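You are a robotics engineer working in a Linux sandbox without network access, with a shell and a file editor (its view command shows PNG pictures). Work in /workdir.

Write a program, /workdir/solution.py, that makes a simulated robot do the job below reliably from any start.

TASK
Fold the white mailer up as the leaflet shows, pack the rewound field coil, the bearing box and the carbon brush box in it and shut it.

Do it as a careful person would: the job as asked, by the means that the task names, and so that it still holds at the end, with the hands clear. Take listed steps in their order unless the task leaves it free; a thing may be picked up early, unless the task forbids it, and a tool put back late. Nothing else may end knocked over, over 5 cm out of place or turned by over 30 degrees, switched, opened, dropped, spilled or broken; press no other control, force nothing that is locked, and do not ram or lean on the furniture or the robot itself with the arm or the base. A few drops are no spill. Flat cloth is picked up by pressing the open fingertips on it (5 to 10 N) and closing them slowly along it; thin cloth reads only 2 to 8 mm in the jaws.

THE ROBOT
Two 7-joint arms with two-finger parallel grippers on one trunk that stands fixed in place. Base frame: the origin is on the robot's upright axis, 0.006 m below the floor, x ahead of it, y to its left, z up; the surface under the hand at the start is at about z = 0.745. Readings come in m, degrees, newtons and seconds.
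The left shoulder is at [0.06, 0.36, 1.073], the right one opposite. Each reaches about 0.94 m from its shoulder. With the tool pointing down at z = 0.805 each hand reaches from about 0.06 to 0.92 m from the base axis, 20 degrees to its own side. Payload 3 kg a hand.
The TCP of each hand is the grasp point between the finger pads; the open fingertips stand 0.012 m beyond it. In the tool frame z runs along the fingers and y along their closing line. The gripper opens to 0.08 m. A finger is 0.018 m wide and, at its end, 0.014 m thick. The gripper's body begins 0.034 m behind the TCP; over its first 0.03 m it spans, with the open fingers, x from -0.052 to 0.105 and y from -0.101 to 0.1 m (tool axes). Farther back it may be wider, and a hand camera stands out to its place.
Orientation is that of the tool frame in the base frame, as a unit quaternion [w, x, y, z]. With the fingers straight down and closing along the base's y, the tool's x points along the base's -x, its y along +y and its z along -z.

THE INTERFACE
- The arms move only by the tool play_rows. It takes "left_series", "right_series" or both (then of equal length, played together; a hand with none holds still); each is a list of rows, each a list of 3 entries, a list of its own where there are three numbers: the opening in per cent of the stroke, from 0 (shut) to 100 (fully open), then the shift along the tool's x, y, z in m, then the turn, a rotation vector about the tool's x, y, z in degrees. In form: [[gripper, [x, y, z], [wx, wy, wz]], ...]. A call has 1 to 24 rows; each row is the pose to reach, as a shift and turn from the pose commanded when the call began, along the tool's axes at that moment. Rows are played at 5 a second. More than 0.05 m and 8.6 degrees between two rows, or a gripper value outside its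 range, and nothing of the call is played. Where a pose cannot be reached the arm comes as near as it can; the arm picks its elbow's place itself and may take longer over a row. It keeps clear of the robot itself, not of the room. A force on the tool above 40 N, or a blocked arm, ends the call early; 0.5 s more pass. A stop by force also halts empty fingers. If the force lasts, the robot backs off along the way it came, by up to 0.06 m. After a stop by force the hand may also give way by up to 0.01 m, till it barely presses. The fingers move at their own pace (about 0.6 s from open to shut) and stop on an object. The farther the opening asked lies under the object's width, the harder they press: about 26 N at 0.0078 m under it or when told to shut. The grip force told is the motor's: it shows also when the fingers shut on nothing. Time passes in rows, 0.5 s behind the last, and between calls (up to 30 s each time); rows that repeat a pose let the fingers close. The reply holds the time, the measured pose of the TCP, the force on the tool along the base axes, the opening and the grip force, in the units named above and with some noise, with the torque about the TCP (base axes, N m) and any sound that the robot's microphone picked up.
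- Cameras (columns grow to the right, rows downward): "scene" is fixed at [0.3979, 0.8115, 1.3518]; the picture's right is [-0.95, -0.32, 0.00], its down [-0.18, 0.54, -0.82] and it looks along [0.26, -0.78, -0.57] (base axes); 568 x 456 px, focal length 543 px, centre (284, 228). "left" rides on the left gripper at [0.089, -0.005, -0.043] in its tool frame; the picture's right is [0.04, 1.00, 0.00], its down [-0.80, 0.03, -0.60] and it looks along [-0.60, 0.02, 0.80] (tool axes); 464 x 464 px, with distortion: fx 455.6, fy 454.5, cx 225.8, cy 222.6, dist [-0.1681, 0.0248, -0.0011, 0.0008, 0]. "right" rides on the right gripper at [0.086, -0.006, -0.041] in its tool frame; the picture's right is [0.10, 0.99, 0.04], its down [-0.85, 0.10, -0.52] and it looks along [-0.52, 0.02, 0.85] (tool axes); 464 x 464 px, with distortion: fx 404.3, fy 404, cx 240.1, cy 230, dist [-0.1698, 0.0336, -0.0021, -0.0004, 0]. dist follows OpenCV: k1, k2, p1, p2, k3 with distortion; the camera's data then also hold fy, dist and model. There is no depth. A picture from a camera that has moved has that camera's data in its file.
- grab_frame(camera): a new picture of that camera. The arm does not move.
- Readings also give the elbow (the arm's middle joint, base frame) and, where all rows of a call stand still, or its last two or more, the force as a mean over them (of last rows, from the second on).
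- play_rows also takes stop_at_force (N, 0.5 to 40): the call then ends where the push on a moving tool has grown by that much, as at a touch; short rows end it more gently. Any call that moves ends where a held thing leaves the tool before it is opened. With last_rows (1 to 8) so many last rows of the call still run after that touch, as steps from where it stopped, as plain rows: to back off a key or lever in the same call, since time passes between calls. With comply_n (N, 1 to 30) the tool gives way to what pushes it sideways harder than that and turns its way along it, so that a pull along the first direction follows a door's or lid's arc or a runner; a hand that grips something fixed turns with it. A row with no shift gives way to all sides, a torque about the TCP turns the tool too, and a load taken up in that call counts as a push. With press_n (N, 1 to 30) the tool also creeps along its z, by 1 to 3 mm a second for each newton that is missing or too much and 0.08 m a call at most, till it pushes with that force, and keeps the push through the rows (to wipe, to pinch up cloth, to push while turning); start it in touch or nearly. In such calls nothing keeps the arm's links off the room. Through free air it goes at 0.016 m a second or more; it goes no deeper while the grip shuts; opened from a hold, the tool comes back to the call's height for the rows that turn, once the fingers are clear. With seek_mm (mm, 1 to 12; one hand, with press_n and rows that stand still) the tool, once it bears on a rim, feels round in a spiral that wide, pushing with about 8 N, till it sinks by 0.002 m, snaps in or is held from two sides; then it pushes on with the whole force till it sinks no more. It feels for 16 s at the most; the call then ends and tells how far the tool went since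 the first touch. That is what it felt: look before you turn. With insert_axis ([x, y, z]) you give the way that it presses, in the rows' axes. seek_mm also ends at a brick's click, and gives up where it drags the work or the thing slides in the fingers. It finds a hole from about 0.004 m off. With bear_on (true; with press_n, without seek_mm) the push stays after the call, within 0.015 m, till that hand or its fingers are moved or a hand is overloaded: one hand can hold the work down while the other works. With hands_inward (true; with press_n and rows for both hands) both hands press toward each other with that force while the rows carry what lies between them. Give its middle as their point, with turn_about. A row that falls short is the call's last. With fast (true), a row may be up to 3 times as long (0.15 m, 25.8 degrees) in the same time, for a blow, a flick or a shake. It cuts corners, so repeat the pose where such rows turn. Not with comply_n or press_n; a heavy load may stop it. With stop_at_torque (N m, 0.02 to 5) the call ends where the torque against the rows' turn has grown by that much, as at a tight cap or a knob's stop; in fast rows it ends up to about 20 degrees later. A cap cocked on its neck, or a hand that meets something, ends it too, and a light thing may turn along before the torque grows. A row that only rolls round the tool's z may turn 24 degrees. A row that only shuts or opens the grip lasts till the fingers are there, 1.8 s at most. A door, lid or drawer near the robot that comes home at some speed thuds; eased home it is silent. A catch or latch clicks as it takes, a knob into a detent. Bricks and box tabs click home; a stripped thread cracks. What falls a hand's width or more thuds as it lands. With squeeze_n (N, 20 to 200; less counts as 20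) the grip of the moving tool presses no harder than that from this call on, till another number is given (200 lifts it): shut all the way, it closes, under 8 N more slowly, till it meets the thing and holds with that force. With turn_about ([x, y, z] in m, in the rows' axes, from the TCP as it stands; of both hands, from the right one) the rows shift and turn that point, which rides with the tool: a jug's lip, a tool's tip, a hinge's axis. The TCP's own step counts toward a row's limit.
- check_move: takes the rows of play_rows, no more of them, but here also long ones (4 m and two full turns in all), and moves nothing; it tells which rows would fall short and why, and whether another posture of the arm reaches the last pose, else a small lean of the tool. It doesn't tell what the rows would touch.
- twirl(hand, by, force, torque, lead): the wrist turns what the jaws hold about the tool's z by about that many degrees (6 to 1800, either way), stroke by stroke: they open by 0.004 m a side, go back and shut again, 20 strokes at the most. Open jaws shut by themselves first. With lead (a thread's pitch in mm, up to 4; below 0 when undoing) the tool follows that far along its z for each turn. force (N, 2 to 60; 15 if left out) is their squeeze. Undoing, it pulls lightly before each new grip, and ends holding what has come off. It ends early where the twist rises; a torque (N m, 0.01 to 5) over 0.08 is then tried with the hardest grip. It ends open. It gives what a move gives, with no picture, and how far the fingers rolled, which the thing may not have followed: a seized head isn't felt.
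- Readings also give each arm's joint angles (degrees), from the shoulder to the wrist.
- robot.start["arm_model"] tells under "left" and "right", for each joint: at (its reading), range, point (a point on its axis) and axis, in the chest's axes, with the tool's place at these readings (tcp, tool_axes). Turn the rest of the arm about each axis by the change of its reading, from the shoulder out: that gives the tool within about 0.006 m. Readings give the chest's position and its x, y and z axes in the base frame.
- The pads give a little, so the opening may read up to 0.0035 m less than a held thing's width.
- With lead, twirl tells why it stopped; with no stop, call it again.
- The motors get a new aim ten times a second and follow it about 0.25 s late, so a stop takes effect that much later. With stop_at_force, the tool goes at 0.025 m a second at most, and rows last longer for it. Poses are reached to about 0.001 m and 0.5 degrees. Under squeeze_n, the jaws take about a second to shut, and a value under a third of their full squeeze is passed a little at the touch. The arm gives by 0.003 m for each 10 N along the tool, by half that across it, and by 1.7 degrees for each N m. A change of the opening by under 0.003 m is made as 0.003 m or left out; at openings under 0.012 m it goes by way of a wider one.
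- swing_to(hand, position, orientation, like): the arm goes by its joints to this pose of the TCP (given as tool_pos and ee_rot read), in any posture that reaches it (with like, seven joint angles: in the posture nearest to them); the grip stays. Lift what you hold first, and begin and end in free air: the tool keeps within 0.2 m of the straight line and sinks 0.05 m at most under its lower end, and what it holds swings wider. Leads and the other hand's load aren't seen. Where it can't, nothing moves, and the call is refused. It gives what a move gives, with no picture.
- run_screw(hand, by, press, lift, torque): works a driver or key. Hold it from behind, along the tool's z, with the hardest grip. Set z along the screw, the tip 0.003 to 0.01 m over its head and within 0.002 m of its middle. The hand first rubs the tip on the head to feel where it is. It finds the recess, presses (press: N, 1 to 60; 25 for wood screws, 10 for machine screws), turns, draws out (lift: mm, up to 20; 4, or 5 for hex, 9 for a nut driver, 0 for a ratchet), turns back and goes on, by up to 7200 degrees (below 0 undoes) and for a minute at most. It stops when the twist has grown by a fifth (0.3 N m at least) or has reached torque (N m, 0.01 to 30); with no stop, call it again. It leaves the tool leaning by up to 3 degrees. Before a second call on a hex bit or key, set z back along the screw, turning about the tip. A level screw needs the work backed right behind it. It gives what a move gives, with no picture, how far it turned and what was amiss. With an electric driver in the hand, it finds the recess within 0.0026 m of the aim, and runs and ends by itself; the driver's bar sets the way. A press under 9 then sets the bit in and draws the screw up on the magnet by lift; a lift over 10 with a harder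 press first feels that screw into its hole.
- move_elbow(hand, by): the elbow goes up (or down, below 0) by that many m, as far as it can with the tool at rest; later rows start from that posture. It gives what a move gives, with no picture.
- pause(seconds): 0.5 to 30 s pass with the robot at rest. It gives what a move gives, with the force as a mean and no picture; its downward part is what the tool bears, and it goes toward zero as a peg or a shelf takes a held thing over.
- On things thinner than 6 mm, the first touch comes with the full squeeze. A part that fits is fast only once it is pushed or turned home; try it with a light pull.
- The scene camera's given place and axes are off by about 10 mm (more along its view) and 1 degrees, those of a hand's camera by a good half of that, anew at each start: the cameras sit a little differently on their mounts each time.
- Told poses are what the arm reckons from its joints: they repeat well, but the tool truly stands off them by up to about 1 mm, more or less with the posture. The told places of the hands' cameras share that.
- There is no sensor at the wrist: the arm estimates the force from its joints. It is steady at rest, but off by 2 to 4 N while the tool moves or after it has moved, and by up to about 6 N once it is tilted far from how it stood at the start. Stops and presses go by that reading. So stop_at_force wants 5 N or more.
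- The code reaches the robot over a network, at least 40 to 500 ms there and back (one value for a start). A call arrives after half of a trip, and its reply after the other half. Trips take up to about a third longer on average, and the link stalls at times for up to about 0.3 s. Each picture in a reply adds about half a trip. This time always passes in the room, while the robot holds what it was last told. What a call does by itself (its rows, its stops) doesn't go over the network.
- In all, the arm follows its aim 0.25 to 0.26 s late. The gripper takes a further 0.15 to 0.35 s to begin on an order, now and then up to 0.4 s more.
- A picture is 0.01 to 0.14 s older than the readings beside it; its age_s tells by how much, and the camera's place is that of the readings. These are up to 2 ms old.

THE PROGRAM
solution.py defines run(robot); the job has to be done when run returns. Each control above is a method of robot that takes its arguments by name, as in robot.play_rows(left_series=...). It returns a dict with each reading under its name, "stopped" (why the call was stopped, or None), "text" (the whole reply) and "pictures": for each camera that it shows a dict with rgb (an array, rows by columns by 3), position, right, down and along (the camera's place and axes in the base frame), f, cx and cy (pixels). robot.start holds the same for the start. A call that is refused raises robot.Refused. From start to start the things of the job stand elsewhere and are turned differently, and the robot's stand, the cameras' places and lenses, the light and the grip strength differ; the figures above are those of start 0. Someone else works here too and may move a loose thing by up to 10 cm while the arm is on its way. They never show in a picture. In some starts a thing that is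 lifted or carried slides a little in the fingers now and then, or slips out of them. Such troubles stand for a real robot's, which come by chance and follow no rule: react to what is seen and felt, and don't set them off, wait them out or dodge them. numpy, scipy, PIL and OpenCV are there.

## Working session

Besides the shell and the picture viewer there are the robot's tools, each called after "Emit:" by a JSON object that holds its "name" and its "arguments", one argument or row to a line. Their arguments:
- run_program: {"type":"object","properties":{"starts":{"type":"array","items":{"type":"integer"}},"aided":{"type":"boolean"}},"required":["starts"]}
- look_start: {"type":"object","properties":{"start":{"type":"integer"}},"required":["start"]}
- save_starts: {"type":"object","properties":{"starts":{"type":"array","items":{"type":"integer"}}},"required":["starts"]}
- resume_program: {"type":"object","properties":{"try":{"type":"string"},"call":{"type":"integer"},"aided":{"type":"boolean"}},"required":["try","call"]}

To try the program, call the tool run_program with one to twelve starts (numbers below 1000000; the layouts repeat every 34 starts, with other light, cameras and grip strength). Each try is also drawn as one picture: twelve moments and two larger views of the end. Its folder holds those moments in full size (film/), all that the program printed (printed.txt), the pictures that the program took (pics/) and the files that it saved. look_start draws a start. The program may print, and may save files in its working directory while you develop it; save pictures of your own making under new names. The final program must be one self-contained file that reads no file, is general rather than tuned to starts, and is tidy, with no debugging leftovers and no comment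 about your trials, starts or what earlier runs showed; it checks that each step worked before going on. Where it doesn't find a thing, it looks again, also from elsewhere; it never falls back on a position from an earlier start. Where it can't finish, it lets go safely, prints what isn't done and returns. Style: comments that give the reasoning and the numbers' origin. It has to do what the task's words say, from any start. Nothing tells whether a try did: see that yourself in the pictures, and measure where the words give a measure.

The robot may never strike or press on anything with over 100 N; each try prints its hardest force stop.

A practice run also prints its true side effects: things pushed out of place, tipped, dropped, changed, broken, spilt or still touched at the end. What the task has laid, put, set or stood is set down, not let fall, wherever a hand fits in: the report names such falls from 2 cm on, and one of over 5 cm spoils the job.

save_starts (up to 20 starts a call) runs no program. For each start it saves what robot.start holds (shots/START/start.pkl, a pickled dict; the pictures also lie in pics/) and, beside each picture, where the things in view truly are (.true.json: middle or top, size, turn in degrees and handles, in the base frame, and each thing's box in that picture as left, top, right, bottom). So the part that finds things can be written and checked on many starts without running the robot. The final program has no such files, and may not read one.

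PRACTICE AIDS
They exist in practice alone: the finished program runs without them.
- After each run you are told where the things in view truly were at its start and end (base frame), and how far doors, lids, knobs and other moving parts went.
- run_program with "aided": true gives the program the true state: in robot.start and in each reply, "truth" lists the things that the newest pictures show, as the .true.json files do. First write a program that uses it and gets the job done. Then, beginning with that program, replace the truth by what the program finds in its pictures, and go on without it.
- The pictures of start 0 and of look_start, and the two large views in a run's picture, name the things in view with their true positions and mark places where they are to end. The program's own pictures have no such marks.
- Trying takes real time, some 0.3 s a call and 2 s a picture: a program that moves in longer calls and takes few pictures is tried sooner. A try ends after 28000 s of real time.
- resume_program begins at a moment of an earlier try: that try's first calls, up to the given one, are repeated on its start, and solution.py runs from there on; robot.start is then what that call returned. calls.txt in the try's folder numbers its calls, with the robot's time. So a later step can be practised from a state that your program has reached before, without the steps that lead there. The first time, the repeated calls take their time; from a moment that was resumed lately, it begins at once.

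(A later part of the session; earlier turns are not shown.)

```bash
cd /workdir && cat src/2_arms.py && cat src/5_fold.py
```

```text
# ---------------------------------------------------------------- moving the arms

class Arms:
    """Plays paths, given in `frame`, and keeps track of what the hands were last told."""

    def __init__(self, robot):
        self.robot = robot
        self.reading = robot.start
        self.frame = np.eye(4)
        self.told = {side: self.measured(side) for side in SIDES}
        self.width = {side: min(self.opening(side), OPEN) for side in SIDES}
        self.clicked = False

    def measured(self, side):
        w, x, y, z = self.reading[NAME[side] + "_ee_rot"]
        return pose(1000 * np.array(self.reading[NAME[side] + "_tool_pos"]),
                    Rotation.from_quat([x, y, z, w]).as_matrix())

    def opening(self, side):
        return 1000 * self.reading[NAME[side] + "_gripper_width"]

    def force(self, side):
        key = NAME[side] + "_mean force"
        return self.frame[:3, :3].T @ self.reading.get(key, self.reading[NAME[side] + "_wrist_force"])

    def here(self, side):
        return inverse(self.frame) @ self.told[side]

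    def tip(self, side):
        """Where the middle between the fingertips really is."""
        return apply(inverse(self.frame) @ self.measured(side), (0, 0, TIP))

    def call(self, control, **arguments):
        try:
            reply = getattr(self.robot, control)(**arguments)
        except self.robot.Refused as refusal:
            raise Setback(f"refused: {refusal}") from None
        if "left_tool_pos" in reply:
            self.reading = reply
        self.clicked |= "click" in str(reply.get("heard", ""))
        return reply

    def move(self, side, path=None, width=None, **how):
        return self.move_both({side: path}, {side: width}, **how)

    def nudge(self, side, x=0, y=0, z=0, width=None, **how):
        return self.move(side, shifted(self.here(side), x, y, z), width, **how)

    def jaws(self, side, width, **how):
        self.move(side, None, width, hold=2, **how)

    def move_both(self, paths, widths=None, step=20, hold=0, **options):
        """Go through the poses in `paths` (side: a pose or a list) with the openings in `widths`,
        `step` mm a row at most, and stay for `hold` rows.  True if an asked-for touch ended it."""
        stations = {}
        for side, path in paths.items():
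            path = self.here(side) if path is None else path
            path = path if isinstance(path, list) else [path]
            width = (widths or {}).get(side)
            if not isinstance(width, list):
                self.width[side] = self.width[side] if width is None else width
                width = [self.width[side]] * len(path)
            stations[side] = [(self.told[side], self.width[side])]
            stations[side] += [(self.frame @ T, w) for T, w in zip(path, width)]
        rows = {side: [] for side in stations}
        for i in range(max(map(len, stations.values())) - 1):
            legs = {side: (s[min(i, len(s) - 1)], s[min(i + 1, len(s) - 1)]) for side, s in stations.items()}
            count = max(self.rows_needed(a[0], b[0], step) for a, b in legs.values())
            for side, ((A, wa), (B, wb)) in legs.items():
                rows[side] += [(blend(A, B, t), wa + (wb - wa) * t) for t in np.arange(1, count + 1) / count]
        return self.play({side: r + r[-1:] * hold for side, r in rows.items()}, options)

    @staticmethod
    def rows_needed(A, B, step):
        turns = [blend(A, B, t)[:3, :3] for t in np.linspace(0, 1, 5)]
        degrees = 4 * max(np.linalg.norm(turn_vector(a.T @ b)) for a, b in zip(turns, turns[1:]))
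        # 8 degrees a row keeps under the limit of 8.6.
        return max(1, int(np.ceil(max(np.linalg.norm(B[:3, 3] - A[:3, 3]) / step, degrees / 8) - 1e-6)))

    def play(self, rows, options):
        while any(rows.values()):
            series = {}
            for side, r in rows.items():
                steps = [(inverse(self.told[side]) @ T, w) for T, w in r[:24]]
                series[NAME[side] + "_series"] = [
                    [float(np.clip(100 * w / OPEN, 0, 100)), (D[:3, 3] / 1000).tolist(),
                     turn_vector(D[:3, :3]).tolist()] for D, w in steps]
            reply = self.call("play_rows", **series, **options)
            stop = reply["stopped"] or next((key for key in reply if "out of reach" in key), "")
            row = re.search(r"row (\d+)", stop)
            played = int(row.group(1)) if row else 24
            for side, r in rows.items():
                self.told[side], self.width[side] = r[:played][-1]
            rows = {side: r[played:] for side, r in rows.items()}
            if not stop:
                continue
            # After any stop the robot takes both hands' measured poses as the commanded ones.
            meant, self.told = self.told, {side: self.measured(side) for side in SIDES}
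            if "held thing left" in stop:
                # Card that gives way between the jaws sets this off too.  Go on, with both hands
                # back at their aims; whoever holds something checks the opening afterwards.
                remaining = max(map(len, rows.values()))
                for side in SIDES:
                    aim = [(meant[side], self.width[side])]
                    rows[side] = aim + (rows.get(side) or aim * remaining)
            elif "stop_at_force" in options and "as was asked" in stop:
                return True
            else:
                raise Setback(stop)
        return False

    def feel_down(self, side, depth, step=1.5):
        """Lower the hand till it touches; the height of its fingertips then, or None."""
        touched = self.nudge(side, z=-depth, step=step, stop_at_force=5)
        return self.tip(side)[2] if touched else None


# ---------------------------------------------------------------- folding (all in the mailer frame)
#
# A crease keeps about 0.6 of the angle to which it was bent, less 9 degrees, so each one is bent
# well past where it is to stay.  The mailer weighs next to nothing: one hand holds it while the
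# other folds.  Poses are written for the right hand and mirrored for the left.

def press_down(arms, side, x, y, R, newtons):
    """Hold the card on the bench with the open fingertips."""
    on_card = mirrored(resting((x, y, CARD), R, corners=tip_corners(OPEN)), side)
    arms.move(side, [shifted(on_card, z=70), shifted(on_card, z=6)], OPEN, step=30)
    arms.move(side, shifted(on_card, z=-newtons / STIFFNESS), step=2.5)


def check_grip(arms, side, least, most, what):
    if not least < arms.opening(side) < most:
        raise Setback(f"the {NAME[side]} hand does not hold {what}")


def pinch_front_wall(arms, side, angle, inward):
    """Take the front wall, near its end, as a handle.  Returns the hand's pose."""
    c, s = cos_sin(angle)
    grip = mirrored(at((55, -61.5 - 50 * c, 1.5 + 50 * s), tool(0, inward, 90 - angle), (0, 0, 0)), side)
    arms.move(side, [shifted(grip, z=70), grip], 70, step=30)
    arms.jaws(side, 0)
    check_grip(arms, side, 1.5, 5, "the front wall")
    return grip


def fold_front(arms):
    """Push a fingertip against the front wall's cut edge, so that friction carries the edge up
    round the crease, and bend the wall over to 139 degrees, where its ears meet the side walls."""
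    def on_arc(angle, radius):
        # Late in the arc the hand turns a little to pass the other hand's camera.
        late = np.clip((angle - 60) / 60, 0, 1)
        c, s = cos_sin(angle)
        place = FRONT_CREASE + (60, -radius * c - 1.5 * s, radius * s - 0.5 * c)
        return mirrored(at(place, tool(90 - 12 * late, 5 * late, 2 - 2 * late), (-9, 0, TIP)), LEFT)

    holder = tool(90, 0, -45)
    arms.move_both({LEFT: shifted(on_arc(0, 70), z=110), RIGHT: at((45, 25, 100), holder)},
                   {LEFT: 0, RIGHT: OPEN}, step=40)
    arms.move(LEFT, shifted(on_arc(0, 70), z=5), step=30, hold=1)
    bench = arms.feel_down(LEFT, 8, step=1)   # None where the wall hangs over the bench's edge
    level = pose((0, 0, bench or 0))
    press_down(arms, RIGHT, 45, 25, holder, 24)
    arms.move(LEFT, level @ on_arc(0, 68), hold=2)
    unloaded = arms.force(LEFT)[1]
    # The edge lies at radius 62.5.  Bending takes 2.5 N across it, so bear on it with 6 N.
    for radius in np.arange(62, 54, -1.0):
        arms.move(LEFT, level @ on_arc(0, radius), step=3, hold=2)
        if unloaded - arms.force(LEFT)[1] > 6:
            break
    else:
        raise Setback("the front wall's edge was not felt")
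    arc = [level @ on_arc(a, np.interp(a, (55, 95), (radius, 50))) for a in np.linspace(0, 139, 24)]
    arms.move(LEFT, arc[:10], step=4)
    arms.move(LEFT, arc[10:], step=8)
    arms.move(LEFT, [on_arc(a, 52) for a in np.linspace(130, 60, 8)]
              + [on_arc(45, 75), shifted(on_arc(45, 75), z=60)], step=10)
    arms.nudge(RIGHT, z=70)


def fold_back(arms):
    """Lift the blank by its front wall, take the right lid wing from the side and swing lid and
    back wall over together: the back wall's crease has the longest lever, so only it gives."""
    def wing_grip(angle, tilt=0, width=0, inset=0, slant=0):
        flat = at((125, 199.5 - inset, 1.5), tool(180, 55, slant - 90), (0, width / 2, 0))
        return about(FRONT_CREASE, "x", tilt) @ panel_frames({"back": angle})["back"] @ flat

    under = wing_grip(20, width=OPEN, slant=28)   # slanted to keep the hand's body off the bench
    arms.move(RIGHT, shifted(under, x=90, z=80), OPEN, step=30)
    handle = pinch_front_wall(arms, LEFT, 90, 0)
    arms.move(LEFT, pose((0, 0, 65), turn("y", -17)) @ handle, step=10)
    arms.move(RIGHT, [shifted(under, x=60), under])
    check_grip(arms, LEFT, 1.5, 5, "the front wall")
    arms.move_both({LEFT: handle, RIGHT: wing_grip(4, 23, OPEN)}, step=10)
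    # The jaws lag two rows behind the arm, so they are told each opening that much earlier.
    arms.move(RIGHT, [wing_grip(4, 23, w) for w in (70, 55, 40, 25, 10, 3, 3)], [60, 45, 30, 15, 5, 0, 0], hold=2)
    check_grip(arms, RIGHT, 1.5, 5, "the lid wing")
    arms.move(RIGHT, [wing_grip(a, np.interp(a, (4, 50), (23, 0))) for a in np.linspace(4, 90, 14)])
    # The upright lid holds the blank down while the left hand moves out of its way.
    arms.move(RIGHT, wing_grip(90, inset=4), step=2)
    arms.move(LEFT, None, 50)
    arms.move(LEFT, [shifted(handle, z=40), shifted(handle, x=-150, z=40)], OPEN)
    press_down(arms, LEFT, 200, 0, tool(0, 20), 18)
    arms.move(RIGHT, [wing_grip(a, inset=2) for a in np.linspace(90, 137, 9)], hold=2)
    arms.move(RIGHT, [wing_grip(a, inset=2) for a in np.linspace(135, 64, 11)])
    arms.jaws(RIGHT, 60)
    arms.move_both({RIGHT: arms.here(RIGHT) @ pose((0, 0, -60)), LEFT: shifted(arms.here(LEFT), z=60)})


def fold_ear(arms, side, wall, wall_angle):
    """Push an ear round to 140 degrees with the shut fingers; it springs back to about 70."""
    end = 1 if wall == "back" else -1
    corners = np.vstack([tip_corners(0), tip_corners(0) - (0, 0, 10)]) - (0, 0, TIP)

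    def on_ear(angle, gap=0):
        # These leans keep the hand's body clear of the bench, the lid and its wing.
        if wall == "back":
            R = tool(np.interp(angle, (0, 112), (152, 230)), 50, np.interp(angle, (0, 40, 112), (-5, 0, 21)))
        else:
            R = tool(np.interp(angle, (0, 112), (160, 130)), np.interp(angle, (60, 140), (40, 25)), -5)
        name = (wall + " ear", RIGHT)
        ear = panel_frames({wall: wall_angle + 3 * cos_sin(angle)[1], name: angle})[name]
        out = -ear[:3, 2]
        return mirrored(at(apply(ear, (133, end * 96.5, 0)) + out * (gap - (corners @ R.T @ out).min()), R), side)

    start = on_ear(0, 8)
    arms.move(side, [shifted(start, x=side * 70, z=50), shifted(start, x=side * 45, z=10), start], 0, step=25)
    arms.move(side, [on_ear(a) for a in np.linspace(0, 140, 14)], hold=1)
    arms.move(side, [on_ear(a) for a in np.linspace(140, 60, 7)] + [shifted(on_ear(60), x=side * 50, z=50)])


def astride(side, x, z, inward, width):
    """Jaws across the side wall, camera to the robot: the inner fingertip is at (x, z)."""
    return mirrored(at((x, 0, z), tool(90, inward, 8), (0, width / 2 + 7, TIP)), side)


# Places (x, z, lean) of the fingertip that pushes a side wall from 45 degrees to upright.
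STANDING_UP = [(170, 76, 35), (140, 90, 28), (115, 95, 18), (97, 95, 14)]


def raise_side(arms, side, handle):
    """The other hand lifts the mailer by `handle` so that this one gets under the side wall."""
    under = mirrored(at((205, 0, 31), tool(180, 65)), side)
    arms.move(side, [shifted(under, x=side * 60, z=70), shifted(under, x=side * 55, z=5)], 0, step=30)
    arms.move(-side, pose((0, 0, 45), turn("y", -10 * side)) @ handle, step=10)
    arms.move(side, under)
    arms.move(-side, handle, step=10)
    check_grip(arms, -side, 1.5, 5, "the front wall")
    half_up = mirrored(at((192, 0, 55), tool(150, 50)), side)
    arms.move(side, [half_up] + [astride(side, *place, 0) for place in STANDING_UP], step=10)


def hold_ears(side, width, y=0, z=0):
    """Nearly level fingers lying on the top edges of both ears of a side."""
    return mirrored(at((96, y, z + np.interp(width, (6, 20, 38, 56, 80), (54, 59, 65, 69, 72))), tool(180, 70)), side)


def draw_walls_upright(arms, side):
    """The fingers on the ears close and draw them together, which turns front and back wall
    upright.  The ears sink as they go, so the hand follows them down with a steady 11 N."""
    z = -1.0
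    # The back wall starts farther from upright, so the hand first moves toward the front.
    for y, widths in ((0, [80, 80, 80]), (0, [72, 64, 56]), (0, [50, 44, 38]), (0, [32, 26, 20]), (0, [15, 10])):
        arms.move(side, [hold_ears(side, w, y, z) for w in widths], widths, step=4, hold=2)
        z += np.clip((arms.force(side)[2] - 11) / STIFFNESS, -2, 2)
    arms.move(side, hold_ears(side, 10, 0, z))


def roll_side(arms, side):
    """From the upright side wall on: the inner finger rolls its upper half over the ears and down,
    the jaws squeeze it against the outer wall and the hand presses its tabs into their slots."""
    def squeezing(width, z=0):
        # The outer pad bears on the wall's top edge.  Leaning 12 degrees, the inner finger lifts
        # the tabs a little as it closes; level, they would lock on the floor short of the slots.
        x = np.interp(width, (14, 46), (99.5, 104))
        return mirrored(at((x, -3, 65 + z), tool(90, -12, 8), (0, -max(width, 14) / 2, TIP - 36)), side)

    arms.clicked = False
    arms.move(side, [astride(side, 95, 97, 10, w) for w in (5, 15, 30, 46)], [15, 30, 46, 46])
    over = [astride(side, *place, 46) for place in ((80, 101, 5), (62, 92, 0), (52, 73, 0), (52, 50, 0))]
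    arms.move(side, over + [squeezing(46, 1)], step=8)
    for widths in ([38, 32, 27], [23, 19, 16], [12]):
        arms.move(side, [squeezing(w) for w in widths], widths, hold=2)
    for z in (-5, -8, -11):
        if not arms.clicked:
            arms.move(side, squeezing(14, z), step=2)
    if arms.clicked:
        # The tabs catch early; with the jaws loose, the palm (46 behind the tips) levels the top.
        arms.move(side, squeezing(14, -2), step=3)
        arms.jaws(side, 30)
        arms.move(side, mirrored(at((95, 0, 27), tool(90)), side), step=3)
        arms.move(side, mirrored(at((95, 0, 15), tool(90)), side), step=2, hold=1)
    arms.nudge(side, z=12, width=46)
    arms.nudge(side, z=70)
    return arms.clicked


def crease_first_side(arms, side, front_angle):
    """Bend the side wall up once, so that it stays off the bench when both hands have let go."""
    handle = pinch_front_wall(arms, -side, front_angle + 8, 0)
    raise_side(arms, side, handle)
    arms.move(side, [astride(side, *place, 0) for place in STANDING_UP[::-1] + [(200, 62, 35), (250, 80, 35)]], step=12)
    arms.jaws(-side, 60)
    arms.nudge(-side, z=60)


def lock_first_side(arms, side):
    """The wall only rolls over ears that are down, so the other hand keeps front and back wall
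    upright by the other two ears.  That also holds the mailer on the bench."""
    on_ears = hold_ears(-side, OPEN, 8)
    arms.move_both({-side: [shifted(on_ears, x=-side * 90, z=70), shifted(on_ears, x=-side * 40, z=25),
                            shifted(on_ears, z=12)],
                    side: [astride(side, 240, 130, 35, 0), astride(side, 230, 70, 35, 0)]},
                   {-side: OPEN, side: 0}, step=30)
    arms.move(-side, shifted(on_ears, z=-1), step=3)
    arms.move(side, [astride(side, *place, 0) for place in [(195, 62, 35)] + STANDING_UP], step=8)
    draw_walls_upright(arms, -side)
    locked = roll_side(arms, side)
    arms.nudge(-side, z=35)
    arms.nudge(-side, x=-side * 90, z=20)
    return locked


def lock_second_side(arms, side):
    """Front and back wall now stand by themselves, and their ears lie on this side wall.  The open
    jaws go in between the ears and spread, which bends both to 170 degrees: they stay at 90."""
    def between_ears(x, z=42):
        return mirrored(at((x, 0, z), tool(180, 60)), side)

    handle = pinch_front_wall(arms, -side, 88, 25)
    arms.move(side, [between_ears(190, 120), between_ears(155)], 50, step=30)
    arms.move(side, between_ears(62), step=10)
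    arms.move(side, [between_ears(62)] * 3, [60, 68, 73], hold=3)
    arms.move(side, None, 50, hold=1)
    arms.move(side, between_ears(155), step=12)
    raise_side(arms, side, handle)
    locked = roll_side(arms, side)
    arms.jaws(-side, 50)
    arms.nudge(-side, z=70)
    return locked


def front_fingertip(R, width):
    """Inner and outer edge of that fingertip which is nearer to the robot."""
    return np.array([[0, -np.sign(R[1, 1]) * y, TIP] for y in (width / 2, width / 2 + 14)])


def fold_wing(arms, side):
    """With the lid upright, one finger goes round the wing's crease and the other stays behind the
    lid; then the jaws squeeze the wing flat on the lid, which also makes a firm hold of the lid."""
    R = tool(180, 80)

    def on_wing(angle, gap=0):
        wing = panel_frames({"back": 90, ("wing", RIGHT): angle})["wing", RIGHT]
        out = -wing[:3, 2]
        place = apply(wing, (121, 197, 0)) + out * (gap + 1.5 * abs(out[0]))
        return mirrored(poking(place, R, out, front_fingertip(R, 50)), side)

    start = on_wing(0, 12)
    arms.move(side, [shifted(start, x=side * 90, z=60), shifted(start, x=side * 50), start], 50, step=30)
    arms.move(side, [on_wing(a) for a in np.linspace(0, 155, 17)])
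    shutting = [mirrored(at((56, y, 137), R), side) for y in (68, 64, 62, 61, 60)]
    arms.move(side, shutting, [35, 25, 15, 5, 0], hold=2)
    check_grip(arms, side, 4.5, 12, "the lid and its wing")


def let_wing_go(arms, side):
    arms.nudge(side, y=-12, width=50, hold=2)
    arms.nudge(side, x=side * 40, y=-2, step=8)
    arms.nudge(side, x=side * 80, z=20)


def on_tuck(angle, gap=0):
    """The left hand's front finger on the tuck flap of the upright lid.  At 108 degrees the jaws,
    38 apart, clasp the corner: that finger lies on the flap and the other one behind the lid."""
    R = tool(0, 10, np.interp(angle, (0, 108), (-20, -30)))
    tuck = panel_frames({"back": 90, "tuck": angle})["tuck"]
    out = -tuck[:3, 2]
    place = apply(tuck, (0, 244 + np.interp(angle, (50, 108), (44, 37)), 0)) + out * gap
    return mirrored(resting(place, R, out, front_fingertip(R, 38)), LEFT)


def shut_lid(arms):
    """Fold both wings and the tuck flap, and swing the lid down with the flap held in."""
    def on_lid(angle, ahead, width):
        place = apply(panel_frames({"back": 90, "lid": angle})["lid"], (0, 217, -1.5))
        return mirrored(at(place, tool(0, 10, ahead), (0, -width / 2, TIP)), LEFT)

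    # The left hand steadies the lid by its flap and presses the box on the bench through it.
    flap = mirrored(at((30, 61.5, 212), tool(0, 10)), LEFT)
    arms.move(LEFT, [shifted(flap, z=50), flap], 70, step=30)
    arms.jaws(LEFT, 0)
    check_grip(arms, LEFT, 1.5, 5, "the tuck flap")
    arms.nudge(LEFT, z=-3)
    fold_wing(arms, RIGHT)
    arms.jaws(LEFT, 50)
    arms.move(LEFT, [shifted(flap, z=50), shifted(flap, x=-150, z=50)], step=30)
    fold_wing(arms, LEFT)
    let_wing_go(arms, LEFT)
    start = on_tuck(0, 15)
    arms.move(LEFT, [mirrored(at((150, 50, 275), tool(90, 25)), LEFT), shifted(start, z=50), start], 38, step=30)
    arms.move(LEFT, [on_tuck(a) for a in np.linspace(0, 108, 16)], step=8)
    let_wing_go(arms, RIGHT)
    # The flap's tip passes inside the front wall if it is bent by 104 degrees or more.
    arms.move(LEFT, [about(LID_CREASE, "x", a) @ on_tuck(108) for a in np.linspace(0, 72, 19)])
    # Now the flap is 16 mm in.  The front finger makes way and the other one presses the lid home.
    arms.move(LEFT, [on_lid(72, 30, 46), on_lid(73, 20, 60), on_lid(74, 15, 60)], 60)
    arms.move(LEFT, [on_lid(a, 10, 60) for a in (78, 82, 86, 89, 92)], step=3, hold=2)
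    arms.nudge(LEFT, z=60)
```

```bash
cd /workdir; cat dev/vis.py; cat last; cat show
```

```text
import json,cv2,numpy as np
from lib import *
def load(path):
    d=json.load(open(path.replace('.png','.json'))); d={k:(np.array(v) if isinstance(v,list) else v) for k,v in d.items()}
    d['rgb']=cv2.imread(path)[:,:,::-1].copy(); return d
def project(pic,P):
    Q=(np.asarray(P,float)-pic['position']*1000)@np.array([pic['right'],pic['down'],pic['along']]).T
    x=Q[...,0]/Q[...,2]; y=Q[...,1]/Q[...,2]
    if 'dist' in pic:
        k1,k2,p1,p2,k3=pic['dist']; r=x*x+y*y; g=1+k1*r+k2*r*r+k3*r**3
        g=np.where(r>1.2,10,g)
        x,y=x*g+2*p1*x*y+p2*(r+2*x*x),y*g+p1*(r+2*y*y)+2*p2*x*y
    return np.stack([pic['f']*x+pic['cx'],pic.get('fy',pic['f'])*y+pic['cy']],-1)
def rectify(pic,M,x0,x1,y0,y1,s,z=3):
    X,Y=np.meshgrid(np.arange(x0,x1,1/s),np.arange(y1,y0,-1/s))
    uv=project(pic,app(M,np.stack([X,Y,X*0+z],-1))).astype(np.float32)
    return cv2.remap(pic['rgb'],uv[...,0],uv[...,1],cv2.INTER_CUBIC)
def truth_of(i):
    T={}
    for c in ('scene','left','right'):
        for t in json.load(open(f'/workdir/shots/{i}/pics/000_{c}.true.json'))['things']: T[t['name']]=t
    return T
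#!/bin/bash
d=$(ls -d /workdir/runs/*/ | sort -V | tail -1); echo $d; cat $d/out.txt
#!/usr/bin/env python3
import sys,glob,cv2,numpy as np,os
a=sys.argv[1:]
ds=sorted(glob.glob('/workdir/runs/*/'),key=lambda d:int(os.path.basename(d[:-1]).split('_')[0]))
d=ds[-1]; sc=1; cols=3; sel=None
for x in a:
    if x.startswith('r'): d=[q for q in ds if int(os.path.basename(q[:-1]).split('_')[0])==int(x[1:])][0]
    elif x.startswith('s'): sc=float(x[1:])
    elif x.startswith('c'): cols=int(x[1:])
    else: sel=x
fs=[f for f in sorted(glob.glob(d+'pics/*.png')) if not os.path.basename(f).startswith('000')]
if sel: fs=eval('fs[%s]'%sel) if ':' in sel else [fs[int(i)] for i in sel.split(',')]
ims=[]
for f in fs:
    i=cv2.imread(f)
    if 'scene' not in f: i=i[::-1,::-1]
    i=cv2.resize(i,(int(464*sc*i.shape[1]/i.shape[0]),int(464*sc)),interpolation=cv2.INTER_CUBIC); cv2.putText(i,os.path.basename(f)[:-4],(3,15),0,.5,(0,255,255),1); ims.append(i)
rows=[np.hstack(ims[i:i+cols]) for i in range(0,len(ims),cols)]; W=max(r.shape[1] for r in rows)
cv2.imwrite('/workdir/tmp/a.png',np.vstack([np.pad(r,((0,0),(0,W-r.shape[1]),(0,0))) for r in rows])); print(d,len(fs))
```

```bash
cd /workdir && cat dev/lib.py && cat dev/steps.py
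```

```text
import numpy as np, pickle
from scipy.spatial.transform import Rotation as Rot
HANDS=('left','right')
def unit(v): v=np.asarray(v,float); return v/np.linalg.norm(v)
def rot(axis,deg):
    if isinstance(axis,str): axis=np.eye(3)['xyz'.index(axis)]
    return Rot.from_rotvec(unit(axis)*np.radians(deg)).as_matrix()
def pose(p=(0,0,0),R=None):
    T=np.eye(4); T[:3,3]=p
    if R is not None: T[:3,:3]=R
    return T
def inv(T): return pose(-T[:3,:3].T@T[:3,3],T[:3,:3].T)
def app(T,p): return np.asarray(p,float)@T[:3,:3].T+T[:3,3]
def rotvec(R): return np.degrees(Rot.from_matrix(R).as_rotvec())
def aim(z,x):
    z=unit(z); x=np.asarray(x,float); x=unit(x-z*(z@x)); return np.array([x,np.cross(z,x),z]).T
def blend(A,B,t):
    return pose(A[:3,3]+(B[:3,3]-A[:3,3])*t,A[:3,:3]@Rot.from_rotvec(np.radians(rotvec(A[:3,:3].T@B[:3,:3]))*t).as_matrix())
R0=np.diag([-1.,1,-1])
def split(R):
    z=R[:,2]; a=np.cross([0,0,-1.],z); n=np.linalg.norm(a); v=a/max(n,1e-12)*np.arctan2(n,-z[2]); Q=Rot.from_rotvec(-v).as_matrix()@R@R0
    return np.array([v[0],v[1],np.arctan2(Q[1,0],Q[0,0])])
def blend(A,B,t):
    v=split(A[:3,:3])*(1-t)+split(B[:3,:3])*t
    return pose(A[:3,3]+(B[:3,3]-A[:3,3])*t,Rot.from_rotvec([v[0],v[1],0]).as_matrix()@rot('z',np.degrees(v[2]))@R0)
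def swept(A,B):
    Rs=[blend(A,B,t)[:3,:3] for t in np.linspace(0,1,5)]; return 4*max(np.linalg.norm(rotvec(a.T@b)) for a,b in zip(Rs,Rs[1:]))
def at(p,R,pt=(0,0,12)):
    return pose(np.asarray(p,float)-R@np.asarray(pt,float),R)
SHORT={'front wall':'F','back wall':'B','lid':'L','tuck flap':'T'}
for s in ('left','right'):
    for a,b in (('front ear','fe'),('back ear','be'),('outer wall','o'),('wall top','t'),('inner wall','i'),('lid wing','w')): SHORT[s+' '+a]=s[0]+b
def out(*a):
    with open('out.txt','a') as f: print(*a,file=f)
class Abort(Exception): pass
class Bot:
    strict=True
    """mm everywhere"""
    def __init__(s,robot):
        s.robot=robot; s.r=robot.start; s.truth=robot.start.get('truth'); s.n=0
        s.cmd={h:s.meas(h) for h in HANDS}; s.grip={h:min(80,max(0,s.r[h+'_gripper_width']*1000)) for h in HANDS}
        s.M=np.eye(4); s.log=[]; s.ang={}; s.shown={}
    def meas(s,h):
        q=s.r[h+'_ee_rot']; return pose(np.array(s.r[h+'_tool_pos'])*1000,Rot.from_quat([q[1],q[2],q[3],q[0]]).as_matrix())
    def force(s,h): return np.array(s.r.get(h+'_mean force',s.r[h+'_wrist_force']))
    def call(s,name,**k):
        r=getattr(s.robot,name)(**k); s.n+=1
        if 'truth' in r: s.truth=r['truth']
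        if 'time_s' in r:
            s.r=r
            extra={a:b for a,b in r.items() if not a.startswith(('left_','right_','chest','stops so far','stopped in','left joints','right joints')) and a not in('text','time_s','truth','pictures') and b}
            if extra: out('   !',s.n,str(extra)[:260])
        return r
    def pic(s,c): return s.call('grab_frame',camera=c)['pictures'][c]
    def swing(s,h,T,like=None):
        T=s.M@T; q=Rot.from_matrix(T[:3,:3]).as_quat()
        k={} if like is None else {'like':list(map(float,like))}
        s.call('swing_to',hand=h,position=list(T[:3,3]/1000),orientation=[q[3],q[0],q[1],q[2]],**k); s.cmd[h]=s.meas(h)
    def go(s,left=None,right=None,gl=None,gr=None,step=20,turn=8,hold=0,**opt):
        P={}; G={'left':gl,'right':gr}
        for h,p in (('left',left),('right',right)):
            if p is None and G[h] is None: continue
            if p is None: P[h]=[s.cmd[h]]
            else: P[h]=[s.M@T for T in (p if isinstance(p,list) else [p])]
        n=max(len(p) for p in P.values())
        for h in P:
            P[h]=[s.cmd[h]]+P[h]+[P[h][-1]]*(n-len(P[h]))
            if G[h] is None: G[h]=s.grip[h]
            G[h]=[s.grip[h]]+list(G[h])+[G[h][-1]]*(n-len(G[h])) if isinstance(G[h],list) else [G[h]]*(n+1)
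            s.grip[h]=G[h][-1]
        gs={h:[] for h in P}
        rows={h:[] for h in P}
        for i in range(n):
            k=1
            for h in P:
                D=inv(P[h][i])@P[h][i+1]; k=max(k,int(np.ceil(np.linalg.norm(D[:3,3])/step-1e-6)),int(np.ceil(swept(P[h][i],P[h][i+1])/turn-1e-6)))
            for h in P: rows[h]+=[blend(P[h][i],P[h][i+1],(j+1)/k) for j in range(k)]; gs[h]+=[G[h][i]+(G[h][i+1]-G[h][i])*(j+1)/k for j in range(k)]
        for h in P: rows[h]+=[rows[h][-1]]*hold; gs[h]+=[gs[h][-1]]*hold
        N=len(rows[h])
        for a in range(0,N,24):
            k={}
            for h in P:
                I=inv(s.cmd[h]); k[h+'_series']=[[float(np.clip(g/.8,0,100)),((I@T)[:3,3]/1000).tolist(),rotvec((I@T)[:3,:3]).tolist()] for T,g in zip(rows[h][a:a+24],gs[h][a:a+24])]
            r=s.call('play_rows',**k,**opt)
            for h in P: s.cmd[h]=rows[h][a:a+24][-1]
            if r['stopped'] and 'held thing left' in r['stopped']:
                import re
                i=min(N-1,a+int(re.search(r'row (\d+)',r['stopped']).group(1))-1); I=inv(s.M); k={}
                for h in HANDS:
                    k[h]=[I@T for T in rows[h][i:]] if h in P else [I@s.cmd[h]]
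                    if h in P: k['g'+h[0]]=gs[h][i:]; s.grip[h]=gs[h][i]
                    s.sync(h)
                return s.go(**k,step=step,turn=turn,**opt)
            for h in HANDS:
                if r['stopped'] or any('out of reach' in a and a.startswith(h) for a in r): s.sync(h)
            if s.strict and 'stop_at_force' not in opt and (r['stopped'] or any('out of reach' in a for a in r)): s.say('ABORT'); s.pic('scene'); raise Abort
            if r['stopped']: return r['stopped']
    def sync(s,h):
        s.cmd[h]=s.meas(h)
    def thing(s,n): return next((t for t in s.truth if t['name']==n),None)
    def true_frame(s):
        m=s.thing('white mailer'); return pose([m['centre'][0]*1000,m['centre'][1]*1000,m['foot_top_z'][0]*1000],rot('z',m['yaw']))
    def angles(s):
        a={SHORT[t['name'][13:]]:t['now'] for t in s.truth if 'now' in t}
        if s.thing('white mailer'):
            R=s.true_box()[:3,:3]
            for k,n,sg in (('F','front',-1),('B','back',1)):
                for side in ('left','right'):
                    t=s.thing(f'white mailer {side} {n} ear')
                    if t and k not in a:
                        v=R.T@t['axis']*(sg if side=='left' else -sg); a[k]=np.degrees(np.arctan2(v[2],sg*v[1]))
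        s.ang.update(a); return a
    def true_box(s,flat=False):
        K={'front wall':(0,-61.5),'back wall':(0,61.5),'left outer wall':(-98,0),'right outer wall':(98,0)}
        A=[(0,0,1.5)]; B=[s.thing('white mailer')['centre']]
        for n,p in K.items():
            t=s.thing('white mailer '+n)
            if t: A.append((*p,1.5)); B.append(t['pivot'])
        A=np.array(A); B=np.array(B)*1000
        if np.linalg.matrix_rank(A-A.mean(0))<2: return s.true_frame()
        R=Rot.align_vectors(B-B.mean(0),A-A.mean(0))[0].as_matrix()
        if flat: R=rot('z',np.degrees(np.arctan2(R[1,0],R[0,0])))
        T=pose(B.mean(0)-R@A.mean(0),R)
        if flat and s.M[2,3]: T[2,3]=s.M[2,3]
        return T
    def loc(s,h): return inv(s.M)@s.cmd[h]
    def say(s,tag,hands=HANDS):
        o=f'{s.n} {tag}'
        I=inv(s.M); f=lambda v,d=1:','.join(f'{round(x,d)+0.:.{d}f}' for x in v)
        for h in hands:
            T=I@s.meas(h); e=T[:3,3]-s.loc(h)[:3,3]
            o+=f' {h[0].upper()}[{f(app(T,[0,0,12]),0)} e{np.linalg.norm(e):.1f} F{f(I[:3,:3]@s.force(h),0)} g{s.r[h+"_gripper_width"]*1000:.1f}/{s.r[h+"_gripper_force"]:.0f}]'
        box=s.M
        if s.truth:
            m=s.thing('white mailer')
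            if m: box=s.true_box(); o+=f' box {f((I@box)[:3,3],0)}/{f(rotvec((I@box)[:3,:3]),0)}'
            old=dict(s.shown); s.shown.update({k:v for k,v in s.angles().items() if abs(v-old.get(k,0))>1.4})
            o+=' '+' '.join(f'{k}={v:.0f}' for k,v in sorted(s.angles().items()) if abs(v-old.get(k,0))>1.4)
        out(o)
        s.log.append(dict(n=s.n,tag=tag,M=s.M.copy(),box=box,ang=dict(s.ang),cmd=dict(s.cmd),grip=dict(s.grip),r={k:v for k,v in s.r.items() if k!='pictures'},truth=s.truth)); pickle.dump(s.log,open('log.pkl','wb'))
def cam_pose(b,h,cam,target,down):
    """tool pose (in b.M frame) that puts the camera at cam looking at target"""
    if not hasattr(b,'mount'): b.mount={}
    if h not in b.mount:
        pic=b.robot.start['pictures'].get(h)
        if pic is not None:
            st=b.robot.start; q=st[h+'_ee_rot']; T=pose(np.array(st[h+'_tool_pos'])*1000,Rot.from_quat([q[1],q[2],q[3],q[0]]).as_matrix())
        else: pic=b.pic(h); T=b.meas(h)
        b.mount[h]=inv(T)@pose(pic['position']*1000,aim(pic['along'],pic['right']))
    a=unit(np.array(target,float)-cam); d=np.array(down,float)
    return pose(cam,aim(a,np.cross(d,a)))@inv(b.mount[h])
def resume(robot,run,call):
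    """state of the Bot as logged at that call of an earlier try"""
    import glob
    b=Bot(robot); L=[l for l in pickle.load(open(glob.glob(f'/workdir/runs/{run:03d}_*/log.pkl')[0],'rb')) if l['n']<=call][-1]
    b.M=L['M']; b.n=call; b.ang=L.get('ang',{})
    if 'cmd' in L and L['n']==call: b.cmd=L['cmd']; b.grip=L['grip']
    else:
        for h in HANDS: b.sync(h)
    return b
from lib import *
H={1:'right',-1:'left'}; G={1:'gr',-1:'gl'}
DOWN=[0,0,-1]
def tool(s,cam,tilt=0,roll=0,yaw=0):
    """cam: where the camera points with the tool upright: 0 outward, 90 to the robot, 180 inward, -90 away"""
    c=np.radians(cam); return rot('x',roll)@rot('z',s*yaw)@rot('y',s*tilt)@aim(DOWN,[s*np.cos(c),-np.sin(c),0])
def mv(b,s,P,g=None,**k): return b.go(**{H[s]:P,G[s]:g},**k)
def cs(a): return np.cos(np.radians(a)),np.sin(np.radians(a))
def touch(p,R,n,w=0):
    """pose whose fingertips' nearest corner along -n lies on the plane through p; the tips' middle lies over p"""
    n=unit(n); C=np.array([[x,y,0] for x in (-9,9) for y in (-14-w/2,14+w/2)])@R.T
    return at(np.array(p,float)-n*(C@n).min(),R)
def reframe(b): b.M=b.true_box(True)
def lift(b,s,dz=60,g=None): mv(b,s,pose([0,0,dz])@b.loc(H[s]),g)
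def press(b,s,x,y,R,w=0,n=15):
    mv(b,s,[touch([x,y,70],R,[0,0,1],w),touch([x,y,8],R,[0,0,1],w)],w,step=30)
    mv(b,s,touch([x,y,3-n/2.6],R,[0,0,1],w),step=2.5)
def about(p,axis,deg):
    R=rot(axis,deg); p=np.array(p,float); return pose(p-R@p,R)
up=lambda T,z,x=0,y=0:pose([x,y,z])@T
def nose(p,R,n,w=0):
    """pose whose fingertips' foremost corner along -n lies at p"""
    n=unit(n); C=np.array([[x,y,12] for x in (-9,9) for y in (-14-w/2,14+w/2)]); d=C@R.T@n; k=np.exp(-(d-d.min())/1.5); c=k@C/k.sum()
    return at(np.array(p,float)+n*((R@c)@n-d.min()),R,c)
def front(b):
    RH=tool(1,90,0,roll=-45)
    R=lambda a:tool(-1,np.interp(a,[30,100],[55,80]),np.interp(a,[55,135],[-8,5]),roll=np.interp(a,[55,135],[35,0]))
    def arc(a,r=50):
        c,s=cs(a); return nose([-60,-61.5-r*c-1.5*s,1.5+r*s-1.5*c],R(a),[0,-s,-c])
    U=up(arc(0),-28)
    b.go(left=up(U,130,y=-10),right=at([45,25,100],RH),gl=0,gr=80,step=40)
    press(b,1,45,25,RH,80,22); b.say('held')
    mv(b,-1,[up(U,50,y=-25),up(U,0,y=-25),U]); b.say('under')
    for a0,a1 in ((0,30),(30,100),(100,139)):
        mv(b,-1,[arc(a) for a in np.linspace(a0,a1,6)],step=10); b.say(f'a{a1}',['left'])
    mv(b,-1,[arc(a) for a in np.linspace(139,55,8)]+[up(arc(55),60)]); b.say('front done')
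def wallgrip(s,a=90,x=55,r=50):
    c,sn=cs(a); return at([s*x,-61.5-r*c,1.5+r*sn],tool(s,0,0,roll=90-a),[0,0,0])
def pinch(b,s,a=90):
    mv(b,s,[pose([0,0,70])@wallgrip(s,a),wallgrip(s,a)],80,step=30)
    mv(b,s,None,0,hold=2); b.say('pinched',[H[s]])
def wing(B,B0=None,w=0,r=138,x=125):
    c,s=cs(B); return at([x,61.5+r*c,1.5+r*s],tool(1,180,55,roll=(B if B0 is None else B0)-90),[0,w/2,0])
def where(b,n,p):
    from geo import frames
    return np.round(app(inv(b.M)@b.true_box()@frames(b.ang)[n],p))

def lidgrip(B,base=0,L=0,w=0,dr=0):
    return about([0,-61.5,1.5],'x',base)@about([0,61.5,1.5],'x',B)@pose([0,dr,0])@about([0,124,1.5],'x',L)@wing(0,0,w)
def back(b):
    mv(b,1,[up(b.loc('right'),60),up(wing(20,48,80),80,x=90)])
    pinch(b,-1); W=wallgrip(-1)
    mv(b,-1,up(about([0,0,0],'y',-17)@W,65),step=10); b.say('lifted',['left'])
    mv(b,1,[up(wing(20,48,80),0,x=60),wing(20,48,80)]); b.say('under')
    b.go(left=[W],right=[lidgrip(4,23,0,80)],step=10); b.say('lowered')
    b.go(right=[lidgrip(4,23,0,w) for w in (70,55,40,25,10,3,3)],gr=[60,45,30,15,5,0,0],hold=2); b.say('pinched'); out(np.round(app(inv(b.true_box()@__import__('geo').frames(b.ang)['rw']),b.meas('right')[:3,3]),1))
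    mv(b,1,[lidgrip(a,np.interp(a,[4,50],[23,0])) for a in np.linspace(4,90,14)]); b.say('90')
    mv(b,1,lidgrip(90,dr=-4),step=2); b.say('strut')
    RH=tool(-1,0,20)
    mv(b,-1,None,50); mv(b,-1,[up(W,40),up(W,40,x=-150),at([-200,0,80],RH)],80); b.say('free')
    press(b,-1,-200,0,RH,80,18); b.say('held')
    for a0,a1 in ((90,115),(115,137)):
        mv(b,1,[lidgrip(a,dr=-2) for a in np.linspace(a0,a1,5)]); b.say(f'a{a1}',['right'])
    mv(b,1,[lidgrip(a,dr=-2) for a in np.linspace(135,68,10)]); b.say('back',['right'])
    mv(b,1,None,60); mv(b,1,b.loc('right')@pose([0,0,-60])); b.say('released',['right'])
from geo import frames
def mirror(T,s):
    S=np.diag([s,1,1,1.]); return S@T@np.diag([1,s,1,1.])
def earpose(s,end,e,wall,off=0):
    R=tool(1,np.interp(e,[0,112],[152,230]),50,np.interp(e,[0,40,112],[-5,0,21])) if end>0 else tool(1,np.interp(e,[0,112],[160,130]),np.interp(e,[60,140],[40,25]),-5)
    E=frames({'F':wall,'B':wall,'rbe':e,'rfe':e})['rbe' if end>0 else 'rfe']; n=-E[:3,2]
    C=np.array([[x,y,z] for x in (-9,9) for y in (-14,14) for z in (0,-10)])@R.T
    return mirror(at(app(E,[94.7+38,end*(61.5+35),0])+n*(off-(C@n).min()),R),s)
def ears(b,s,top=140):
    for end in (1,-1):
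        a=b.ang['B' if end>0 else 'F']; P=lambda e,off=0:earpose(s,end,e,a+3*np.sin(np.radians(e)),off)
        mv(b,s,[up(P(0,7),50,x=s*70),up(P(0,7),10,x=s*45),P(0,7)],0); b.say('at ear',[H[s]])
        for a0,a1 in ((0,60),(60,top)):
            mv(b,s,[P(e) for e in np.linspace(a0,a1,7)]); b.say(f'e{a1}',[H[s]])
        mv(b,s,[P(e) for e in np.linspace(top,60,6)]+[up(P(60),50,x=s*50)]); b.say('released',[H[s]])
def chain(s,o,t,i,d,R,w=0,off=0):
    E=frames({'ro':o,'rt':t,'ri':i})['ri']; return mirror(nose(app(E,[168.3+d,0,-off]),R,-E[:3,2],w),s)
def pinch(b,s,a=75,x=50):
    W=wallgrip(s,a,x)
    mv(b,s,[up(W,70),W],60,step=30)
    mv(b,s,None,0,hold=2); b.sync(H[s]); b.say('pinched',[H[s]])
def prefold(b,s):
    W=b.loc(H[-s]); U=mirror(at([205,0,31],tool(1,180,65)),s)
    mv(b,s,[up(U,70,x=s*60),up(U,5,x=s*55)],0)
    mv(b,-s,up(about([0,0,0],'y',-10*s)@W,45),step=10); b.say('lifted',[H[-s]]); out(where(b,H[s][0]+'i',[s*228,0,0]))
    mv(b,s,U); mv(b,-s,W,step=10); b.say('lowered')
    K=np.array([(20,6,5,44,65),(45,12,10,38,60),(70,17,14,36,50),(92,25,20,35,40)])
    P=lambda o:chain(s,*[np.interp(o,K[:,0],K[:,j]) for j in range(4)],tool(1,np.interp(o,[35,80],[180,130]),np.interp(o,K[:,0],K[:,4])))
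    for a0,a1 in ((20,50),(50,75),(75,92)):
        mv(b,s,[P(o) for o in np.linspace(a0,a1,6)]); b.say(f'o{a1}')
    mv(b,s,[P(o) for o in np.linspace(92,35,8)]+[up(P(35),20,x=s*70)]); b.say('released')
def onears(s,w,dz):
    return mirror(at([96,0,6.7+np.sqrt(66**2-(61.5-w/2-14)**2)+dz],tool(1,180,70)),s)
def earhold(b,s):
    mv(b,s,[up(onears(s,80,25),0,x=s*40),onears(s,80,12)],80)
    mv(b,s,onears(s,80,-1),step=3); b.say('on ears',[H[s]])
def upright(b,s):
    ws=[80,80,74,68,62,56,50,44,38,32,26,20,15,10,5,0,0]
    mv(b,s,[onears(s,w,np.interp(w,[0,30],[-4,-1])) for w in ws],ws[2:]+[0,0],hold=2); b.say('upright')
def die(s,x,z,tilt,w=46,roll=8):
    R=tool(1,90,tilt,roll); return mirror(at([x,0,z],R,[0,w/2+7,12]),s)
def stand(b,s):
    mv(b,s,[die(s,230,110,35,0),die(s,195,62,35,0)],0)
    mv(b,s,[die(s,*k,0) for k in [(170,76,35),(140,90,28),(115,95,18),(97,95,14)]],step=8); b.say('stand')
def roll(b,s):
    mv(b,s,[die(s,95,97,10,w) for w in (5,15,30,46)],[15,30,46,46]); b.say('opened')
    for K,w in (([(80,101,5),(62,92,0),(52,73,0)],46),([(52,50,0)],46),([(52,27,0)],46)):
        mv(b,s,[die(s,*k,w) for k in K],w,step=8); b.say('roll')
    P=lambda w,z:die(s,np.interp(w,[9.8,46],[99.5,105])-w-7,z,0,w)
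    for ws in ((38,30),(24,18),(13,)):
        mv(b,s,[P(w,27) for w in ws],list(ws),hold=2,step=2); b.say(f'w{ws[-1]}')
    for z in (23,20,17): mv(b,s,P(13,z),step=1.5); b.say(f'z{z}')
    mv(b,s,P(10,17),10,hold=2); b.say('w10')
def upright(b,s):
    for ws,dz in (((72,64,56),-1),((50,44,38),-1),((32,26,20),-2),((15,10,6),-3)):
        if mv(b,s,[onears(s,w,dz) for w in ws],list(ws),hold=1): raise SystemExit
        b.say(f'w{ws[-1]}',[H[s]])
    mv(b,s,onears(s,6,-5),hold=1); b.say('upright')
def vdie(s,w,t,d,x=99.5,dz=0): return mirror(at([x,0,65+dz],tool(1,90,t,8),[0,-w/2,12-d]),s)
def sidegrip(s,y=0): return mirror(at([94.6,y,38],tool(1,90,0,8)),s)
def holdside(b,s):
    mv(b,s,[up(sidegrip(s),50),sidegrip(s)],40); mv(b,s,None,0,hold=2); b.sync(H[s]); b.say('held',[H[s]])
def flatten(b,s):
    P=lambda x,z=42:mirror(at([x,0,z],tool(1,180,60)),s)
    mv(b,s,[P(150,95),P(150)],50)
    for x in (95,75,60): mv(b,s,P(x),step=10); b.say(f'x{x}',[H[s]])
    for w in (60,68,74): mv(b,s,None,w,hold=2); b.say(f'w{w}',[H[s]])
    mv(b,s,None,50,hold=1); mv(b,s,P(150)); b.say('out')
def wallgrip(s,a=90,x=55,r=50,tilt=0):
    c,sn=cs(a); return at([s*x,-61.5-r*c,1.5+r*sn],tool(s,0,tilt,roll=90-a),[0,0,0])
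def pinch(b,s,a=75,x=50,tilt=0):
    W=wallgrip(s,a,x,tilt=tilt)
    mv(b,s,[up(W,70),W],60,step=30)
    mv(b,s,None,0,hold=2); b.sync(H[s]); b.say('pinched',[H[s]])
def roll(b,s):
    mv(b,s,[die(s,95,97,10,w) for w in (5,15,30,46)],[15,30,46,46]); b.say('opened')
    mv(b,s,[die(s,*k,46) for k in [(80,101,5),(62,92,0),(52,73,0),(52,50,0)]],step=8); b.say('roll')
    mv(b,s,vdie(s,46,-12,35,104),step=8); b.say('down')
    for ws in ((38,32,27),(23,19,16),(12,)):
        mv(b,s,[vdie(s,max(w,14),-12,36,np.interp(w,[14,46],[99.5,104])) for w in ws],list(ws),hold=2); b.say(f'w{ws[-1]}')
    for dz in (-5,-8,-11):
        mv(b,s,vdie(s,14,-12,36,99.5,dz)); b.say(f'dz{dz}',[H[s]])
        if 'heard' in b.r: break
    mv(b,s,vdie(s,14,-12,36,99.5,0)); mv(b,s,None,40,hold=2); lift(b,s,70); b.say('off')
def tuckhold(b,s):
    W=at([s*30,61.5,212],tool(s,0,10))
    mv(b,s,[up(W,50),W],60,step=30); mv(b,s,None,0,hold=2); mv(b,s,up(W,-2.5)); b.say('tuck held',[H[s]])
def wingpose(s,a,w=50,off=0):
    """the front finger on the wing's outer face"""
    R=tool(1,180,80); E=frames({'B':90,'rw':a})['rw']; n=-E[:3,2]
    sg=-np.sign(R[1,1]); C=np.array([[0,sg*y,12] for y in (w/2,w/2+14)]); d=C@R.T@n; k=np.exp(-(d-d.min())/1.5); c=k@C/k.sum()
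    return mirror(at(app(E,[87+34,197,0])+n*(off+(R@c)@n-d.min()+1.5*abs(n[0])),R,c),s)
def wingfold(b,s):
    mv(b,s,[up(wingpose(s,0,50,12),0,x=s*50),wingpose(s,0,50,12)],50); b.say('at wing',[H[s]])
    for a0,a1 in ((0,45),(45,100),(100,155)):
        mv(b,s,[wingpose(s,a) for a in np.linspace(a0,a1,6)]); b.say(f'w{a1}')
    P=lambda w:mirror(at([56,np.interp(w,[6,30,50],[60,62,70]),137],tool(1,180,80)),s)
    mv(b,s,[P(w) for w in (45,35,25,15,6)],[35,25,15,5,0],hold=2); b.say('squeezed')
def wingfree(b,s):
    T=b.loc(H[s]); mv(b,s,up(T,0,y=-12),50,hold=2); mv(b,s,[up(T,0,s*35,-14),up(T,0,s*80,-14)]); b.say('wing free')
def tuckpose(s,T,w=38,off=0,x=25):
    R=tool(1,0,10,roll=np.interp(T,[0,108],[0,-30])); E=frames({'B':90,'T':T})['T']; n=-E[:3,2]
    sg=-np.sign(R[1,1]); C=np.array([[0,sg*y,12] for y in (w/2,w/2+14)]); d=C@R.T@n; k=np.exp(-(d-d.min())/1.5); c=k@C/k.sum()
    return mirror(at(app(E,[x,244+32,0])+n*(off+(R@c)@n-d.min()),R,c),s)
def tuckfold(b,s):
    mv(b,s,[up(tuckpose(s,0,38,15),50),tuckpose(s,0,38,15)],38); b.say('at tuck',[H[s]])
    for a0,a1 in ((0,50),(50,108)):
        mv(b,s,[tuckpose(s,a) for a in np.linspace(a0,a1,6)]); b.say(f't{a1}')
def rimhold(b,s):
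    P=lambda dz:mirror(at([95,0,66.8+dz],tool(1,180,50),[-9,0,12]),s)
    mv(b,s,[up(P(25),0,s*30),P(8)],50); mv(b,s,P(-5),step=3); b.say('rim',[H[s]])
def shut(b,s):
    P=lambda L:about([0,61.5,64],'x',L)@tuckpose(s,108)
    for a0,a1 in ((0,15),(15,30),(30,58),(58,66),(66,72)):
        mv(b,s,[P(a) for a in np.linspace(a0,a1,4)]); b.say(f'L{a1}',[H[s]])
    b.pic(H[s])
    Q=lambda L,roll,w:mirror(at(app(frames({'B':90,'L':L})['L'],[25,244-27,-1.5]),tool(1,0,10,roll),[0,np.sign(tool(1,0)[1,1])*w/2,12]),s)
    mv(b,s,[Q(72,30,46),Q(73,20,60),Q(74,15,60)],[60,60,60]); b.say('opened',[H[s]])
    for L in (78,82,86,89,92): mv(b,s,Q(L,10,60)); b.say(f'L{L}',[H[s]])
    lift(b,s,40); b.say('off'); b.pic(H[s])
```

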